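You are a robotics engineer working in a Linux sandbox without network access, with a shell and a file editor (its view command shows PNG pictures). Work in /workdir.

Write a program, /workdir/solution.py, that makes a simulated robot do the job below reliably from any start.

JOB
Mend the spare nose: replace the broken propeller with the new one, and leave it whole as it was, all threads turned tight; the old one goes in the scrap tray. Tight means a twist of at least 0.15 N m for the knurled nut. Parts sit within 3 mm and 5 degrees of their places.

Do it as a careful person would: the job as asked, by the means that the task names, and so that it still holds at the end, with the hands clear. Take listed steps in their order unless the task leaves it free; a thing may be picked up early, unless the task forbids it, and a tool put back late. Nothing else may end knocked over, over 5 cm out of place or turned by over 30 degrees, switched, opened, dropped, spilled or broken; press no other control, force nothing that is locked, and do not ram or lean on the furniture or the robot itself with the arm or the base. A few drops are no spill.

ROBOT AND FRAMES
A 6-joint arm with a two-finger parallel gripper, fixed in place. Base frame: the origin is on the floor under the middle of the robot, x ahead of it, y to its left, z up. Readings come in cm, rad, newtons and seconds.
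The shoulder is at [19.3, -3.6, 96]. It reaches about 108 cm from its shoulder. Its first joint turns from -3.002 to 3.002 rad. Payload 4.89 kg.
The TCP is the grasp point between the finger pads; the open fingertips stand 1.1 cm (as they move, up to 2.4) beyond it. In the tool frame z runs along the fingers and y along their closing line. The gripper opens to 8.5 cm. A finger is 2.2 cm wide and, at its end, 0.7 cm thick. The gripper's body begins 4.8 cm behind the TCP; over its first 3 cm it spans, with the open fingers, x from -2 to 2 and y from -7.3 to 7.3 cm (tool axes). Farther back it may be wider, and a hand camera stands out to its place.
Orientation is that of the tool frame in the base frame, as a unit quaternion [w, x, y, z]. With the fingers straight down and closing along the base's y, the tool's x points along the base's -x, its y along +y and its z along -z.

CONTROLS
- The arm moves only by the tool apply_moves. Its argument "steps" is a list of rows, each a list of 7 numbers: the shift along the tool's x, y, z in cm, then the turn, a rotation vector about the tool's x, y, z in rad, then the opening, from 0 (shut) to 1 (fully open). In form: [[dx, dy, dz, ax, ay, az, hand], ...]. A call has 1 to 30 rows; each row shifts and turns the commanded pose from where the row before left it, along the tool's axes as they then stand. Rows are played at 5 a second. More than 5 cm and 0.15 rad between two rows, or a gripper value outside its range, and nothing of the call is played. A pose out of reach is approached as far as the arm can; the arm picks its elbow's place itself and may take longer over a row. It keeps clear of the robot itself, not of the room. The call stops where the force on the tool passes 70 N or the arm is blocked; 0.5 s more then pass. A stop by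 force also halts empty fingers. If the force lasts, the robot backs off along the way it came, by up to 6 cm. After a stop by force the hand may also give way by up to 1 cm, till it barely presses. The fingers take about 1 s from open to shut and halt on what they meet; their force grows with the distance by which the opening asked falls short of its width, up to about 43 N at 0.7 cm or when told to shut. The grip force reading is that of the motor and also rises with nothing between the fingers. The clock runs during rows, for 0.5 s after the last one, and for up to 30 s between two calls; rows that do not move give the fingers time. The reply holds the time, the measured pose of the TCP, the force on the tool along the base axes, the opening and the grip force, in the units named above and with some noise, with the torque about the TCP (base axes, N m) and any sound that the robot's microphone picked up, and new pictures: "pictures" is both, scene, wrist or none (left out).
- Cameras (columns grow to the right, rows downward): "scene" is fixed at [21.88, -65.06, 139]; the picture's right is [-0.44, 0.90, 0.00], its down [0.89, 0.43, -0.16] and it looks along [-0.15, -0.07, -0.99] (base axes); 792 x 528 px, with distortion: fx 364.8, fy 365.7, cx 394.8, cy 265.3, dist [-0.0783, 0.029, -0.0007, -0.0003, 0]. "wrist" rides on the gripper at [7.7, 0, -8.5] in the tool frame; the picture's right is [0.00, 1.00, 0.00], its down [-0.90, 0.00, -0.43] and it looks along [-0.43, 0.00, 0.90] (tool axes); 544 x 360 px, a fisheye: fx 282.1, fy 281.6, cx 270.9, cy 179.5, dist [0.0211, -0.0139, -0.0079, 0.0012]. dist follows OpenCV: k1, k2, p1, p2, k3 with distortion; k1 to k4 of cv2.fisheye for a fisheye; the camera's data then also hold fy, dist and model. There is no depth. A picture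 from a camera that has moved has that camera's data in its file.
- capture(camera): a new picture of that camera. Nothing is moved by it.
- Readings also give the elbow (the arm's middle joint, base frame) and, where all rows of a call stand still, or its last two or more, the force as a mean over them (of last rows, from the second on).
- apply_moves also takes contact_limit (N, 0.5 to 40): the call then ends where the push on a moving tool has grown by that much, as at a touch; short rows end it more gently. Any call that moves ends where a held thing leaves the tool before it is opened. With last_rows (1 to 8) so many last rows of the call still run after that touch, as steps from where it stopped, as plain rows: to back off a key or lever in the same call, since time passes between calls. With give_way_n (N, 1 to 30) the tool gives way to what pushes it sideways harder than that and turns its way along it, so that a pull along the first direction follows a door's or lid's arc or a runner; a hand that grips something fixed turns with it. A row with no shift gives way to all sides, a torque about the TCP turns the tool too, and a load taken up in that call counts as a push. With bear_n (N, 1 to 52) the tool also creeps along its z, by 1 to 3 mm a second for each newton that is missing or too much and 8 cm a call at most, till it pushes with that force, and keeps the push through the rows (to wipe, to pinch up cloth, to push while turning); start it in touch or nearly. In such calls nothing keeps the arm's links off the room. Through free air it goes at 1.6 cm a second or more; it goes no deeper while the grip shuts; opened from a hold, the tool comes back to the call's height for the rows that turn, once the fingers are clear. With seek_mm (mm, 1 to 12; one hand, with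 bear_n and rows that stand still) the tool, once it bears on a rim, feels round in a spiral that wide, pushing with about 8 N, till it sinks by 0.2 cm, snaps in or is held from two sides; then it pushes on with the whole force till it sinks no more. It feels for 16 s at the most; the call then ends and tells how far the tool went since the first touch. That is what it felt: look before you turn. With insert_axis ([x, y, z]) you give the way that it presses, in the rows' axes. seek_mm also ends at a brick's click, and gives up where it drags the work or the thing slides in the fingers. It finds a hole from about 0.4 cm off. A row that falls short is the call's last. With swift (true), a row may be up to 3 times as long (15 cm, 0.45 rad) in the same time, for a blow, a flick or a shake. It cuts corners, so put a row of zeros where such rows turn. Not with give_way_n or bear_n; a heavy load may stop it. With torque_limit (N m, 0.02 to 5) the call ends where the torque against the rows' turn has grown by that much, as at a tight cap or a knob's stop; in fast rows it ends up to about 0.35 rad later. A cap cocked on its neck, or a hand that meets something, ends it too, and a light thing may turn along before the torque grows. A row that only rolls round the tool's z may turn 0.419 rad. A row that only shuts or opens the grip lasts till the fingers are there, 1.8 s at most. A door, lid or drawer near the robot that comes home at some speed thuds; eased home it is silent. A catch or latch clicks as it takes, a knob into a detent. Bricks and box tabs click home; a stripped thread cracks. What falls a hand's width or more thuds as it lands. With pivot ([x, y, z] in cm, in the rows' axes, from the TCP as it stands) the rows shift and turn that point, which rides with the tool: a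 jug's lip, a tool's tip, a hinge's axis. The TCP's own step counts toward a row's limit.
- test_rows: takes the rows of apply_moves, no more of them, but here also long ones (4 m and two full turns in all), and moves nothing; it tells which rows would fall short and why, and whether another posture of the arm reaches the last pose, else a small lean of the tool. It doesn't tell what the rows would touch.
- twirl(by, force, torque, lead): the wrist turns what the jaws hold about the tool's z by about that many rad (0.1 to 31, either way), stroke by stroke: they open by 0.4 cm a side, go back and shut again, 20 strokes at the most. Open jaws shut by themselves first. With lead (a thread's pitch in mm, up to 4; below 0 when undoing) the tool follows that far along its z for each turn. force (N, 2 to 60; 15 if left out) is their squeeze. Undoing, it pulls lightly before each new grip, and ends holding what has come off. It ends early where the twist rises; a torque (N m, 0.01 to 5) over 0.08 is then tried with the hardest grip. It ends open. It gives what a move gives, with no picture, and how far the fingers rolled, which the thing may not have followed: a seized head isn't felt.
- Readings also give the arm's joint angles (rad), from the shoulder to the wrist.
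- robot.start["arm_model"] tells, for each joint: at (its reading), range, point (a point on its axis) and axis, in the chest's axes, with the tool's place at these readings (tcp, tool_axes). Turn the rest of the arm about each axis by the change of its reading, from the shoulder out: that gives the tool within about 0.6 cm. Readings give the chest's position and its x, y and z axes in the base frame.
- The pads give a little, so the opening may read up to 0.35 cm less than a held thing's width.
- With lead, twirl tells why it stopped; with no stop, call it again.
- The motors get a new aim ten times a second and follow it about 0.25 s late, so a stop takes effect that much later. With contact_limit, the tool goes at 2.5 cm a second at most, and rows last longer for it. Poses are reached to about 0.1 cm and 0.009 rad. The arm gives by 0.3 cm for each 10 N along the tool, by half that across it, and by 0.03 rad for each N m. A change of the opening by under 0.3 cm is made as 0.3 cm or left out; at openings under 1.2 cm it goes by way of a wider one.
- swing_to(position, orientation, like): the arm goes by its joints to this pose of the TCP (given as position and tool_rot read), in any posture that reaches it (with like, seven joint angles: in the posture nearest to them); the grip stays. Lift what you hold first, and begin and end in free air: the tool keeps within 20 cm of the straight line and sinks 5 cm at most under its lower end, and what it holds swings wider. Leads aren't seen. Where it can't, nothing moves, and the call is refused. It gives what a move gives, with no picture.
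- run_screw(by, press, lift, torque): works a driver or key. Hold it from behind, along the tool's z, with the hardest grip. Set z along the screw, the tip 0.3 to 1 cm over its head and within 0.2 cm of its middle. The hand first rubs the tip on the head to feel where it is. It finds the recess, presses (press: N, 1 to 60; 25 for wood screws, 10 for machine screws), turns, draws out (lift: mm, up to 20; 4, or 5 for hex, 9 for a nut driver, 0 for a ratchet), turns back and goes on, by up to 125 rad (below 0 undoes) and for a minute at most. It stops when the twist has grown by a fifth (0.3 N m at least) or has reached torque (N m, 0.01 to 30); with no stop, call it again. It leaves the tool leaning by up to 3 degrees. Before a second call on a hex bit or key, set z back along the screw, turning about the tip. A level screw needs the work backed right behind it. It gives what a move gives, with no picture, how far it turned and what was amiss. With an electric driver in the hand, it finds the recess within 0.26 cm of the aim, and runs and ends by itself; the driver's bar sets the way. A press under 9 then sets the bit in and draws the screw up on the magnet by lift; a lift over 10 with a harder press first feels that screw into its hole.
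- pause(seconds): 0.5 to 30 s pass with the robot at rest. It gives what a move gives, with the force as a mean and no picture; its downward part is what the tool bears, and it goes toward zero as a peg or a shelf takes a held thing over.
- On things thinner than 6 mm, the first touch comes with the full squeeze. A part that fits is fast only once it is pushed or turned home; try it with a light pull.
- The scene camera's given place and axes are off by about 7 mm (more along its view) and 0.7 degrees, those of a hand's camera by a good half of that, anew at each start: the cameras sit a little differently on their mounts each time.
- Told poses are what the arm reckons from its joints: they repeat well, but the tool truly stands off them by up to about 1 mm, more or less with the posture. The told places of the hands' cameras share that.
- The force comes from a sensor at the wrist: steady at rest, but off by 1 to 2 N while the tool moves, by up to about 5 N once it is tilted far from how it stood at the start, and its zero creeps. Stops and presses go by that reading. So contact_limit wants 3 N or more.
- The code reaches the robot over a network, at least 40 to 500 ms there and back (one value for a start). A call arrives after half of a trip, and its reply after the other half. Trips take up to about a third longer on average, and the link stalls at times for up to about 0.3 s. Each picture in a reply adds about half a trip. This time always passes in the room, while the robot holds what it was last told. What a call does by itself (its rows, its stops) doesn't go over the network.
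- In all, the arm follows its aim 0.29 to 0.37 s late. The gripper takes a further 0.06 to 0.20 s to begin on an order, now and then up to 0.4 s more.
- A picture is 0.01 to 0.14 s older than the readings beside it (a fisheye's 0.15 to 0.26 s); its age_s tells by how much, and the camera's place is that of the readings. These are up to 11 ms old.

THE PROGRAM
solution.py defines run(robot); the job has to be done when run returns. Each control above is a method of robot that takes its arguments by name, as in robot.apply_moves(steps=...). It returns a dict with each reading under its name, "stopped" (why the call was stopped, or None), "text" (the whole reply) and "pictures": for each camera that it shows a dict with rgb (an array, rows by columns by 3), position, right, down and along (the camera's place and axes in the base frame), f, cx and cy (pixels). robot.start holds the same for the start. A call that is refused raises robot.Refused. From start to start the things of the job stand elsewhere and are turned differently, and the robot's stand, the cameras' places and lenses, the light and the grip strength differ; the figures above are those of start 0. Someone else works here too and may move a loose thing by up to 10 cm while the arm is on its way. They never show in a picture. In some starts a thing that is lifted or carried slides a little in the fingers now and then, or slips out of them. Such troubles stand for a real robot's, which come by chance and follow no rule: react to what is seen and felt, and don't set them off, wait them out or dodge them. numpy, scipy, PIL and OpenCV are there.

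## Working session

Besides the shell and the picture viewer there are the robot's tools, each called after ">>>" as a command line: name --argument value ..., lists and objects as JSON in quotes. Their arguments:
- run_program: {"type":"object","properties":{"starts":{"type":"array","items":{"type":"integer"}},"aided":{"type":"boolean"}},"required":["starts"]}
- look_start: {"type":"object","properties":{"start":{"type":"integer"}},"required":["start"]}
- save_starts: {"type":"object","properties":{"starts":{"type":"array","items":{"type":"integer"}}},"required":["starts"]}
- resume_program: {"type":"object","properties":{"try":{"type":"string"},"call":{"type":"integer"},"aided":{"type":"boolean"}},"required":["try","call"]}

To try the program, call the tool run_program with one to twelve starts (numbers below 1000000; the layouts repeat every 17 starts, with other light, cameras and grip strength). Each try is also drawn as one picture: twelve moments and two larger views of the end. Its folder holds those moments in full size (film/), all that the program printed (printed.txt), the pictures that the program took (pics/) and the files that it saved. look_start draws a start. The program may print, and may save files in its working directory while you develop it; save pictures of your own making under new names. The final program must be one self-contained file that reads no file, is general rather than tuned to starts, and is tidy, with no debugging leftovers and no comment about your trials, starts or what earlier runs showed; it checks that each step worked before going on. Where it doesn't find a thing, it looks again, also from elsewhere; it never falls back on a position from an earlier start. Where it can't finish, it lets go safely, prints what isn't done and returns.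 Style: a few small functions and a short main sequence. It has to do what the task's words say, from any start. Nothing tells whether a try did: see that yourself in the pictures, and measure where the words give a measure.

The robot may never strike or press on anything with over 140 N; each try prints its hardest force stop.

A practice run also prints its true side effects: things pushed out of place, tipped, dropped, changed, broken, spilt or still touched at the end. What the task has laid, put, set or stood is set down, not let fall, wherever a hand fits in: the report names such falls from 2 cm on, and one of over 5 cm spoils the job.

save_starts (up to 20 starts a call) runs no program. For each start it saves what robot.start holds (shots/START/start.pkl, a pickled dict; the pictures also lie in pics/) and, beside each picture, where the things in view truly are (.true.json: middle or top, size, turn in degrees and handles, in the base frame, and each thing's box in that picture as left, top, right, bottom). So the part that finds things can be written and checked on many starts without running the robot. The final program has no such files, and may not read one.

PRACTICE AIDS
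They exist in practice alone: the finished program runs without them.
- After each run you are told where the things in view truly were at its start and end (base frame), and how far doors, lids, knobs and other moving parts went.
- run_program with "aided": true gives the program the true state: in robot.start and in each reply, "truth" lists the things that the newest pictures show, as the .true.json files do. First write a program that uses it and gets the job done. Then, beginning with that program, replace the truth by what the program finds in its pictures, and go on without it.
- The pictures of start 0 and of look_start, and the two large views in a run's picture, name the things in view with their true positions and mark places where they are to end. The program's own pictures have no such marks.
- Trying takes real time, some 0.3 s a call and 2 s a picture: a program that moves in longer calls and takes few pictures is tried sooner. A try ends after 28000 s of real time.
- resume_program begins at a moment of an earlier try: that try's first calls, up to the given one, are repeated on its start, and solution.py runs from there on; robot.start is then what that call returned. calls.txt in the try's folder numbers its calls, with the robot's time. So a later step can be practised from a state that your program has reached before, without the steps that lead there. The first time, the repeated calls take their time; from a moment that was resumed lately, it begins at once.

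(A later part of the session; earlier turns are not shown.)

View /workdir/runs/019_start0/film.png

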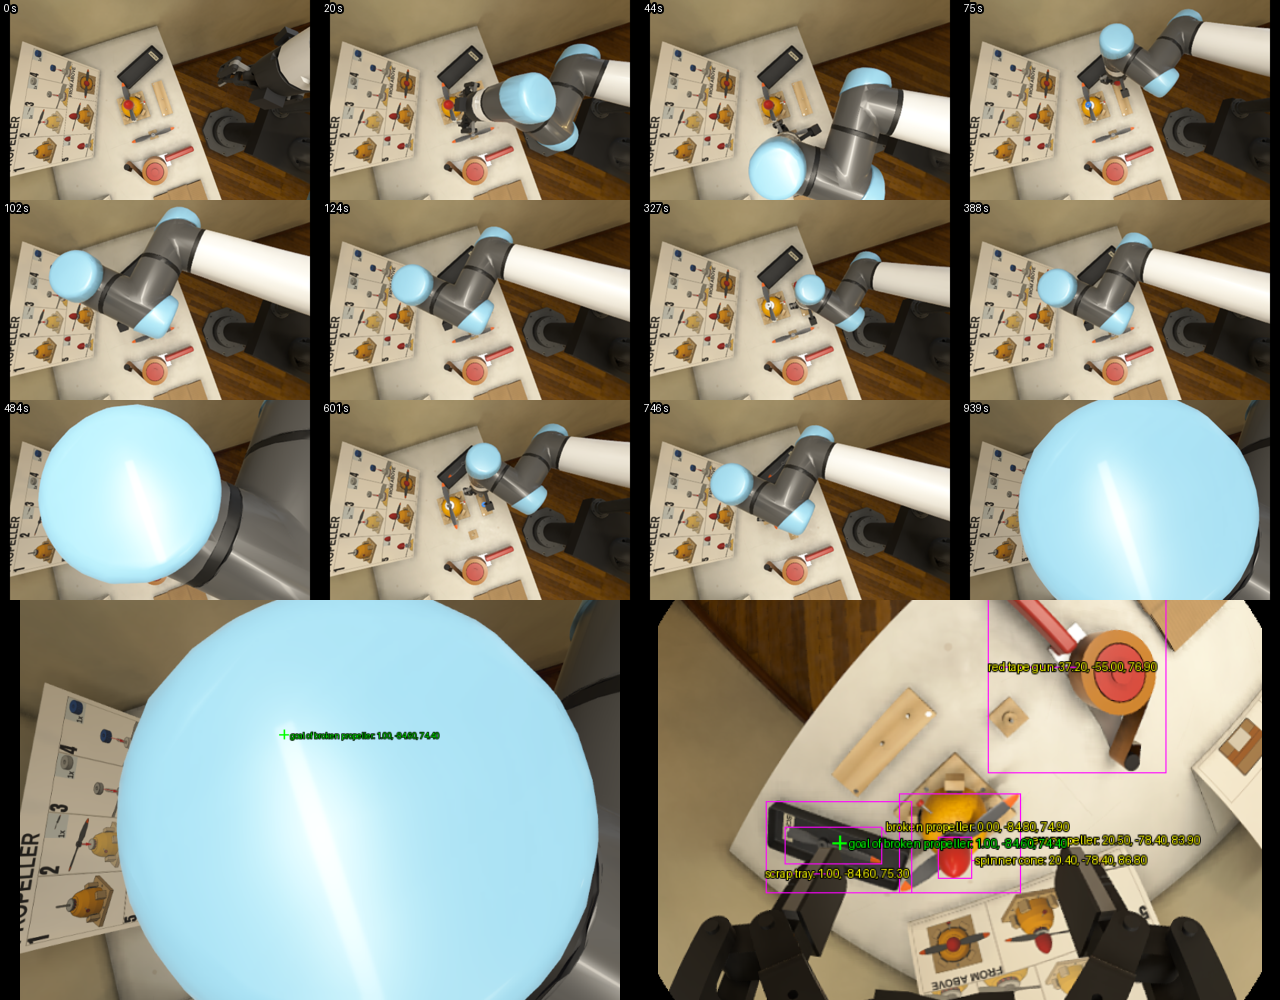

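```bash
cd /workdir && cut -c1-230 runs/019_start0/log.txt | sed -n 230,400p; cat runs/019_start10/log.txt | cut -c1-250
```

```text
  pic 31
 -> sight (array([  9.39, -69.35,  74.72]), array([0., 0., 0.]))
    truth [9.3, -69.3, 75.1] [74.8, 75.5] -135.0 0
GRASP washer [  9.39 -69.35  74.72] -2.356194490192345 0 0 {'feel': True}
  #214 apply 595.0 [9.2, -69.4, 93.03] [0.7, 0.1, 0.7] -0.02 3.57 q7 0.8 
  #215 apply 596.3 [9.45, -69.29, 93.04] [0.4, -0.1, 0.7] -0.01 3.57 q7 0.6 
  #216 apply 600.9 [9.3, -69.42, 84.74] [0.5, 0.0, 1.1] -0.01 3.57 q7 0.6 {'contact_limit': 5}
  #217 apply 604.4 [9.39, -69.4, 78.7] [0.7, 0.2, 0.5] -0.01 3.57 q7 0.6 {'contact_limit': 5}
  #218 apply 608.1 [9.4, -69.39, 77.14] [0.1, 0.2, 1.6] -0.01 3.57 q7 0.6 {'contact_limit': 4}
  #219 apply 609.4 [9.39, -69.41, 77.41] [0.6, 0.2, 0.8] -0.03 3.57 q7 0.6 
  #220 apply 611.5 [9.39, -69.41, 77.41] [0.5, 0.2, 0.6] -0.03 2.08 q7 0.6 
FIT washer 
  #221 apply 614.9 [9.37, -69.38, 81.5] [0.8, 0.0, 0.5] -0.03 2.08 q7 0.6 
  #222 apply 616.7 [9.39, -69.35, 93.02] [0.5, -0.1, 0.3] -0.03 2.08 q7 0.6 
  #224 apply 618.8 [20.62, -78.54, 93.05] [0.4, 0.6, 0.9] -0.03 2.08 q7 0.8 
  #226 apply 620.3 [20.59, -78.55, 93.05] [0.1, 0.6, 0.5] -0.01 2.08 q7 0.8 {'contact_limit': 5}
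  #227 apply 622.7 [20.58, -78.52, 90.52] [0.1, 0.3, 1.1] 0.0 2.08 q7 0.8 {'contact_limit': 5}
  #228 apply 625.5 [20.51, -78.48, 89.49] [-0.4, 1.1, 1.5] 0.0 2.08 q7 0.8 {'contact_limit': 4}
  #229 apply 630.7 [20.46, -78.41, 87.03] [0.6, -0.1, 1.8] -0.01 2.08 q7 0.8 {'bear_n': 6, 'seek_mm': 4} the tool went since the first touch: [-0.05, 0.05, -2.48] stopped in row 3: it sank and bears again, or is held from two side
  #230 apply 632.6 [20.46, -78.41, 87.03] [0.4, 0.0, 0.9] -0.02 3.28 q7 0.8 
  #231 apply 634.4 [20.47, -78.44, 91.01] [0.4, 0.3, 0.5] -0.02 3.28 q7 0.8 
  #233 apply 635.9 [20.5, -78.44, 93.05] [0.8, 0.3, 0.4] -0.01 3.28 q7 0.8 
SIGHT knurled nut [ 12.69 -65.88  74.75] 
  #234 apply 639.2 [12.63, -65.87, 93.05] [0.7, 0.1, 0.8] -0.02 8.48 q7 -0.8 
  pic 32
  #236 apply 643.1 [12.74, -65.87, 93.05] [0.6, 0.3, 0.4] -0.01 8.48 q7 0.8 
  pic 33
 -> sight (array([ 12.89, -65.96,  74.58]), array([0., 0., 0.]))
    truth [12.7, -65.9, 75.3] [74.8, 75.8] 45.0 0
GRASP knurled nut [ 12.89 -65.96  74.58] -2.356194490192345 0 0 {'feel': True}
  #238 apply 645.6 [12.74, -65.87, 93.05] [0.6, 0.3, 0.4] -0.01 3.89 q7 0.8 
  #239 apply 646.9 [12.93, -66.0, 93.02] [0.3, 0.9, 0.7] -0.01 3.89 q7 0.7 
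  #240 apply 651.5 [12.84, -65.94, 84.53] [0.4, 0.0, 0.6] -0.02 3.89 q7 0.7 {'contact_limit': 5}
  #241 apply 655.1 [12.86, -65.99, 78.54] [0.7, 0.1, 0.5] -0.01 3.89 q7 0.7 {'contact_limit': 5}
  #242 apply 658.6 [12.87, -66.0, 77.08] [0.1, 0.3, 1.6] -0.01 3.89 q7 0.7 {'contact_limit': 4}
  #243 apply 659.9 [12.87, -66.01, 77.36] [0.9, 0.1, 0.1] -0.02 3.89 q7 0.7 
  #244 apply 662.0 [12.87, -66.01, 77.38] [0.8, 0.3, 0.9] -0.01 2.35 q7 0.7 
FIT knurled nut {'proud': 0.6}
  #245 apply 665.4 [12.87, -66.0, 81.42] [0.7, 0.3, 0.0] -0.01 2.35 q7 0.7 
  #246 apply 667.1 [12.86, -65.94, 92.99] [0.8, 0.2, 0.0] -0.01 2.35 q7 0.7 
  #248 apply 669.3 [20.65, -78.43, 93.11] [0.3, 1.0, 0.4] -0.01 2.35 q7 0.8 
  #250 apply 670.8 [20.59, -78.6, 93.04] [0.4, 0.3, 0.4] -0.02 2.35 q7 0.8 {'contact_limit': 5}
  #251 apply 673.1 [20.57, -78.48, 90.54] [0.7, 0.2, 0.7] -0.02 2.35 q7 0.8 {'contact_limit': 5}
  #252 apply 676.1 [20.5, -78.47, 89.44] [-0.1, 0.5, 1.1] 0.01 2.35 q7 0.8 {'contact_limit': 4}
  #253 apply 679.4 [20.45, -78.42, 88.32] [0.2, 0.5, 1.3] -0.02 2.35 q7 0.8 {'bear_n': 6, 'seek_mm': 4} the tool went since the first touch: [-0.06, 0.06, -1.1] stopped in row 3: it sank and bears again, or is held from two sides;
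  #254 twirl 746.0 [20.44, -78.45, 88.13] [0.3, 0.4, 0.7] -0.02 3.59 q7 2.7 {'by': 25, 'force': 20, 'lead': 1, 'torque': 0.3} fingers rolled: 17.628 strokes: 7
  #255 twirl 811.2 [20.45, -78.41, 88.0] [0.6, 0.3, 0.2] -0.03 3.57 q7 2.7 {'by': 25, 'force': 20, 'lead': 1, 'torque': 0.3} fingers rolled: 15.708 strokes: 6
  #256 twirl 848.9 [20.46, -78.37, 88.04] [0.5, 0.4, 0.9] -0.03 3.57 q7 0.2 {'by': 25, 'force': 20, 'lead': 1, 'torque': 0.3} fingers rolled: 4.66 strokes: 4 stopped: the twist at the wrist rose to the torque asked for
  #257 apply 850.4 [20.46, -78.37, 88.04] [0.2, 0.4, 0.9] -0.03 3.57 q7 0.2 
  #258 apply 852.5 [20.6, -78.49, 87.66] [0.4, 0.3, 0.6] -0.04 3.57 q7 0.8 
  #259 apply 854.6 [20.47, -78.4, 87.67] [-2.0, 3.6, 1.4] -0.06 2.39 q7 0.8 
  #260 apply 856.0 [20.46, -78.41, 87.66] [-4.3, 4.2, 1.7] 0.1 2.39 q7 0.8 
  #261 apply 857.3 [20.45, -78.42, 87.66] [-4.5, 3.8, 1.7] 0.2 2.35 q7 0.8 
  #262 apply 858.7 [20.45, -78.43, 87.66] [-3.6, 4.7, 1.8] 0.21 2.35 q7 0.8 
  #263 apply 860.0 [20.45, -78.43, 87.66] [-3.6, 4.0, 1.8] 0.19 2.39 q7 0.8 
  #264 apply 861.3 [20.44, -78.44, 87.66] [-3.6, 3.8, 1.6] 0.24 2.39 q7 0.9 
  #265 apply 863.6 [20.43, -78.44, 87.66] [1.1, 0.3, 0.7] -0.03 3.59 q7 0.9 
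  #266 apply 865.3 [20.62, -78.51, 91.7] [0.3, 0.5, 0.2] -0.04 3.59 q7 0.9 
  #268 apply 866.9 [20.61, -78.51, 93.03] [0.4, 0.3, 0.2] -0.04 3.59 q7 0.9 
SIGHT knurled nut [ 20.59 -78.52  85.13] 
  #270 apply 870.6 [20.62, -78.52, 93.04] [0.5, 0.2, 0.3] -0.03 8.53 q7 -0.8 
  pic 34
  #273 apply 874.8 [20.61, -78.51, 93.04] [0.6, 0.8, 0.7] -0.04 8.53 q7 0.8 
  pic 35
 -> sight (array([ 20.6 , -78.5 ,  84.93]), array([0., 0., 0.]))
    truth [20.4, -78.4, 85.6] [85.1, 86.1] 44.0 0
SIGHT spinner cone [  5.97 -72.6   74.75] 
  #276 apply 878.6 [6.02, -72.59, 93.0] [0.9, 0.5, 0.4] -0.04 8.53 q7 -0.8 
  pic 36
  #279 apply 882.8 [5.99, -72.61, 92.98] [0.8, 0.4, 0.6] -0.03 8.53 q7 0.8 
  pic 37
 -> sight (array([  6.  , -72.77,  74.7 ]), array([0., 0., 0.]))
    truth [5.9, -72.7, 77.1] [74.8, 79.3] -134.0 0
GRASP spinner cone [  6.   -72.77  74.7 ] -2.356194490192345 0 0 {'feel': False}
  #281 apply 885.3 [5.99, -72.61, 92.98] [0.8, 0.2, 0.7] -0.04 5.44 q7 0.8 
  #283 apply 887.0 [6.0, -72.72, 93.1] [0.4, 0.5, 0.3] -0.04 5.44 q7 0.6 
  #285 apply 891.9 [5.99, -72.76, 84.47] [0.4, 0.5, 0.7] -0.03 5.44 q7 0.6 {'contact_limit': 5}
  #286 apply 895.4 [6.0, -72.74, 78.55] [0.7, 0.6, 0.8] -0.03 5.44 q7 0.6 {'contact_limit': 5}
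  #287 apply 897.9 [6.04, -72.74, 77.6] [0.4, 0.4, 0.7] -0.04 5.44 q7 0.6 {'contact_limit': 4}
  #288 apply 900.1 [6.04, -72.74, 77.61] [0.4, 0.1, 1.0] -0.04 3.99 q7 0.6 
FIT spinner cone {'proud': 0.15}
  #289 apply 903.4 [5.92, -72.75, 81.69] [0.7, -0.3, 0.1] -0.04 3.99 q7 0.6 
  #291 apply 905.3 [5.94, -72.76, 92.99] [0.4, 0.2, 0.3] -0.04 3.99 q7 0.6 
  #293 apply 907.6 [20.58, -78.53, 93.04] [0.5, 0.6, 0.6] -0.05 3.99 q7 0.8 
  #295 apply 909.2 [20.57, -78.52, 93.04] [0.5, 0.5, 0.8] -0.05 3.99 q7 0.8 {'contact_limit': 5}
  #296 apply 911.3 [20.56, -78.51, 90.91] [0.6, 0.3, 0.7] -0.03 3.99 q7 0.8 {'contact_limit': 5}
  #297 apply 916.8 [20.56, -78.53, 87.83] [0.3, 1.2, 1.5] -0.03 3.99 q7 0.8 {'contact_limit': 4}
  #298 apply 919.3 [20.48, -78.39, 87.22] [-1.8, 12.3, 26.3] -0.06 3.99 q7 0.8 {'bear_n': 27} heard: snap
  #299 apply 920.7 [20.48, -78.38, 87.22] [-1.4, 1.5, 10.1] -0.06 3.99 q7 0.8 
  #300 apply 923.0 [20.47, -78.39, 87.23] [0.7, 0.4, 1.2] -0.04 5.17 q7 0.8 
  #301 apply 924.7 [20.57, -78.32, 90.75] [0.4, 0.4, 0.1] -0.04 5.17 q7 0.8 
  #303 apply 926.2 [20.55, -78.32, 93.03] [0.6, 0.5, 0.2] -0.06 5.17 q7 0.8 
SIGHT spinner cone [ 20.59 -78.52  84.53] 
  #305 apply 930.0 [20.61, -78.54, 93.02] [0.3, 0.4, 0.6] -0.03 8.53 q7 -0.8 
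  pic 38
  #308 apply 934.1 [20.61, -78.51, 92.99] [0.2, 0.2, 0.5] -0.04 8.53 q7 0.8 
  pic 39
 -> sight (array([ 20.63, -78.46,  84.51]), array([0., 0., 0.]))
    truth [20.4, -78.4, 86.8] [84.5, 89.1] -134.0 0
PRINT The nose is mended.
  #310 apply 936.0 [20.61, -78.51, 92.99] [0.3, 0.2, 0.6] -0.04 8.53 q7 0.8 
  #311 apply 938.2 [20.42, -64.51, 107.08] [0.4, 0.4, 0.2] -0.03 8.53 q7 0.0 
  pic 40
  #1 swing 4.6 [-5.09, 42.93, 128.23] [0.1, -0.4, -0.4] -0.01 8.51 q7 1.5 {'like': [1.517, -0.1, 0.0, 1.3, 1.2, 1.5707963267948966, 1.517]}
FIND_NOSE 
  pic 1
  #3 apply 11.9 [36.1, -32.5, 128.14] [0.3, 0.7, 0.0] -0.01 8.51 q7 0.0 
  #4 apply 13.8 [22.55, -41.08, 128.16] [-0.1, 0.6, -0.2] 0.0 8.51 q7 -0.2  out of reach, approached as far as the arm can: row 5 (row 5: the arm would meet the robot's body; short by 3.3 cm and 0.035 rad)
PRINT Stopped: the arm did not get there. Not done: find the nose and its parts; take the cone off; measure the shaft; undo the nut; take the washer off; lay the broken propeller in the scrap tray; fit the new propeller; fit the washer; tighten the n
```

```bash
cd /workdir && grep -il "left the tool\|slip" runs/01[56]*/*.txt; for f in $(grep -il "left the tool" runs/01[56]*/log.txt); do echo == $f; grep -n -B6 -A3 "left the tool" $f | cut -c1-260; done
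```

```text
runs/015_start2/printed.txt
runs/016_start11/log.txt
== runs/016_start11/log.txt
31-twirl 123.5 [23.88, -81.92, 87.59] [0.2, -0.8, -0.2] [0.11, 0.01, -0.01] 3.59 False fingers rolled: -15.184 strokes: 6
32-twirl 199.7 [23.86, -81.96, 87.9] [0.2, -0.8, 0.4] [0.11, 0.03, -0.02] 3.59 False fingers rolled: -15.708 strokes: 6
33-twirl 231.4 [23.86, -81.93, 88.51] [-0.1, -0.1, 0.1] [-0.01, -0.01, -0.01] 2.37 True fingers rolled: -6.283 strokes: 3 stopped: it has come off its thread and is still held
34-apply 233.3 [23.83, -81.95, 90.03] [0.2, -0.6, 0.2] [0.08, 0.04, -0.02] 2.37 False
35-apply 234.3 [23.83, -81.95, 91.02] [0.1, -0.1, -0.1] [-0.02, 0.01, 0.0] 2.37 False
36-   INHAND knurled nut [-0.12 -0.11  1.82] tilt 1 yaw -119.0 heading 61
37:apply 239.6 [16.76, -70.71, 90.9] [0.3, -0.3, 0.4] [0.03, 0.03, -0.01] 0.0 True heard: thud stopped in row 23: the held thing left the tool; the commanded pose is now the measured one
38-   INHAND knurled nut [-1.56  4.42 16.42] tilt 0 yaw 81.0 heading -116
39-pause 242.3 [16.76, -70.71, 90.9] [0.2, -0.3, 0.5] [0.03, 0.02, -0.01] 0.0 False
```

```bash
cd /workdir && cat runs/015_start2/printed.txt | cut -c1-260 | tail -30
```

```text
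apply 288.2 [64.87, -46.03, 85.98] [0.7, -0.1, 0.3] [0.03, 0.1, -0.01] 3.4 False
apply 290.2 [64.89, -46.03, 85.98] [1.4, -0.3, 0.7] [0.06, 0.04, 0.0] 1.89 False
apply 294.1 [64.84, -46.04, 90.04] [0.7, 0.3, 0.1] [-0.04, 0.12, -0.03] 1.89 False
apply 295.3 [64.85, -46.04, 91.03] [0.3, -0.2, -0.2] [0.04, 0.04, -0.04] 1.89 False
apply 298.9 [62.74, -69.34, 94.85] [0.3, 0.4, 0.1] [-0.04, 0.04, -0.01] 1.89 False
apply 301.1 [62.88, -69.44, 91.14] [0.5, -0.5, 0.3] [0.08, 0.07, 0.0] 1.89 False
   INHAND broken propeller [-1.21 -0.07  2.05] tilt 0 yaw 0.0 heading 0
apply 302.6 [62.95, -69.54, 90.95] [0.2, 0.6, 0.4] [-0.08, 0.02, -0.01] 1.89 False
apply 304.5 [62.87, -69.49, 78.25] [0.1, 0.2, 1.0] [-0.02, 0.03, -0.02] 1.89 False
   INHAND broken propeller [-1.22 -0.02  2.05] tilt 0 yaw 0.0 heading 0
apply 308.0 [62.88, -69.44, 76.97] [0.3, -0.4, 1.5] [0.03, 0.04, 0.0] 1.89 True
apply 309.8 [62.88, -69.44, 76.96] [0.1, -0.2, 1.1] [0.04, 0.02, 0.0] 3.13 False
apply 311.2 [62.89, -69.48, 81.92] [0.1, -0.4, -0.5] [0.05, 0.02, -0.02] 3.13 False
PARKED {'name': 'broken propeller', 'centre': [64.1, -69.5, 74.9], 'size': [17.6, 2.0, 1.0], 'yaw': 0.0, 'tilt': 0, 'foot_top_z': [74.4, 75.4]}
apply 313.2 [62.87, -69.43, 92.02] [1.1, -0.8, -0.2] [0.11, 0.13, -0.02] 3.13 False
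apply 316.6 [64.87, -46.06, 92.03] [-0.2, -0.1, -0.1] [0.04, -0.03, 0.0] 3.13 False
apply 318.1 [64.87, -46.08, 92.04] [-0.1, 0.1, -0.3] [0.01, -0.01, 0.0] 3.13 False
apply 321.5 [59.92, -30.98, 92.02] [0.6, -0.3, -0.3] [0.04, 0.11, -0.01] 3.6 False
apply 323.4 [59.91, -30.93, 83.64] [0.4, -0.7, 0.6] [0.11, 0.05, -0.01] 3.6 False
apply 326.9 [59.86, -31.09, 78.56] [0.4, -0.3, 0.2] [0.05, 0.05, -0.02] 3.6 False
apply 329.0 [59.88, -31.02, 78.56] [0.2, 2.3, 0.8] [0.11, 0.01, -0.01] 1.89 False
   INHAND new propeller [-0.03  0.02  2.06] tilt 0 yaw 0.0 heading 0
apply 331.6 [59.87, -31.12, 80.5] [-0.2, -0.2, -0.6] [0.04, -0.03, -0.02] 1.89 False
apply 334.9 [59.83, -31.08, 90.94] [0.7, 0.1, -0.4] [-0.01, 0.11, -0.01] 1.89 False
   INHAND new propeller [-0.08 -0.02  2.04] tilt 0 yaw 0.0 heading 0
apply 337.1 [62.28, -38.11, 90.98] [0.3, -0.2, 0.7] [0.02, 0.04, -0.02] 0.0 True heard: thud stopped in row 6: the held thing left the tool; the commanded pose is now the measured one
apply 339.3 [64.89, -46.02, 90.12] [0.3, 0.0, 0.6] [-0.01, 0.03, -0.01] 0.0 False
   INHAND new propeller [ 9.98 -3.16 15.65] tilt 180 yaw 0.0 heading -90
pause 342.2 [64.89, -46.02, 90.13] [0.3, 0.0, 0.3] [0.0, 0.04, -0.01] 0.0 False
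LOST new propeller {'name': 'new propeller', 'centre': [61.7, -36.0, 74.5], 'size': [20.3, 2.0, 1.0], 'yaw': 0.0, 'tilt': 180, 'foot_top_z': [74.0, 75.0]}
```

```bash
cd /workdir && ls runs/015_start2 runs/015_start2/pics | head -80; cat dev/mont.py
```

```text
runs/015_start2:
01_over.pkl
02_cal.pkl
03_cal.pkl
04_cal.pkl
05_cal.pkl
06_cal.pkl
07_cal.pkl
08_grip.pkl
09_held.pkl
10_held.pkl
11_parked.pkl
12_nut.pkl
13_held.pkl
14_held.pkl
15_parked.pkl
16_washer.pkl
17_held.pkl
18_held.pkl
19_parked.pkl
20_old.pkl
21_tray.pkl
22_held.pkl
23_held.pkl
24_parked.pkl
25_bare.pkl
26_far.pkl
27_near.pkl
28_grip.pkl
29_held.pkl
30_held.pkl
31_lost.pkl
32_lost.pkl
calls.txt
film
film.png
pics
printed.txt
solution.py

runs/015_start2/pics:
000_scene.json
000_scene.png
000_wrist.json
000_wrist.png
002_wrist.json
002_wrist.png
005_wrist.json
005_wrist.png
007_wrist.json
007_wrist.png
010_wrist.json
010_wrist.png
012_wrist.json
012_wrist.png
014_wrist.json
014_wrist.png
017_wrist.json
017_wrist.png
021_wrist.json
021_wrist.png
024_wrist.json
024_wrist.png
028_wrist.json
028_wrist.png
033_wrist.json
033_wrist.png
037_wrist.json
037_wrist.png
055_wrist.json
055_wrist.png
058_wrist.json
058_wrist.png
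063_wrist.json
063_wrist.png
066_wrist.json
066_wrist.png
072_wrist.json
072_wrist.png
075_wrist.json
import sys,pickle,numpy as np,cv2
from PIL import Image
def load(f):
    if f.endswith('.pkl'): return pickle.load(open(f,'rb'))['pic']['rgb']
    return np.array(Image.open(f).convert('RGB'))
def mont(ims,cols,out,s=1):
    ims=[cv2.resize(i,None,fx=s,fy=s,interpolation=cv2.INTER_CUBIC) for i in ims]
    h=max(i.shape[0] for i in ims); w=max(i.shape[1] for i in ims)
    rows=(len(ims)+cols-1)//cols
    M=np.zeros((rows*h,cols*w,3),np.uint8)
    for k,i in enumerate(ims):
        if i.ndim==2: i=np.dstack([i]*3)
        M[k//cols*h:k//cols*h+i.shape[0],k%cols*w:k%cols*w+i.shape[1]]=i
    Image.fromarray(M).save(out)
if __name__=='__main__':
    cols=int(sys.argv[1]); s=float(sys.argv[2]); fs=sys.argv[3:]; crop=None
    if ',' in fs[0]: crop=list(map(int,fs[0].split(','))); fs=fs[1:]
    ims=[load(f) for f in fs]
    if crop: ims=[i[crop[1]:crop[3],crop[0]:crop[2]] for i in ims]
    mont(ims,cols,'/tmp/v.png',s)
```

```bash
cd /workdir && python3 dev/mont.py 2 1.4 runs/015_start2/{27_near,28_grip,31_lost,32_lost}.pkl
```

```text
(no output)
```

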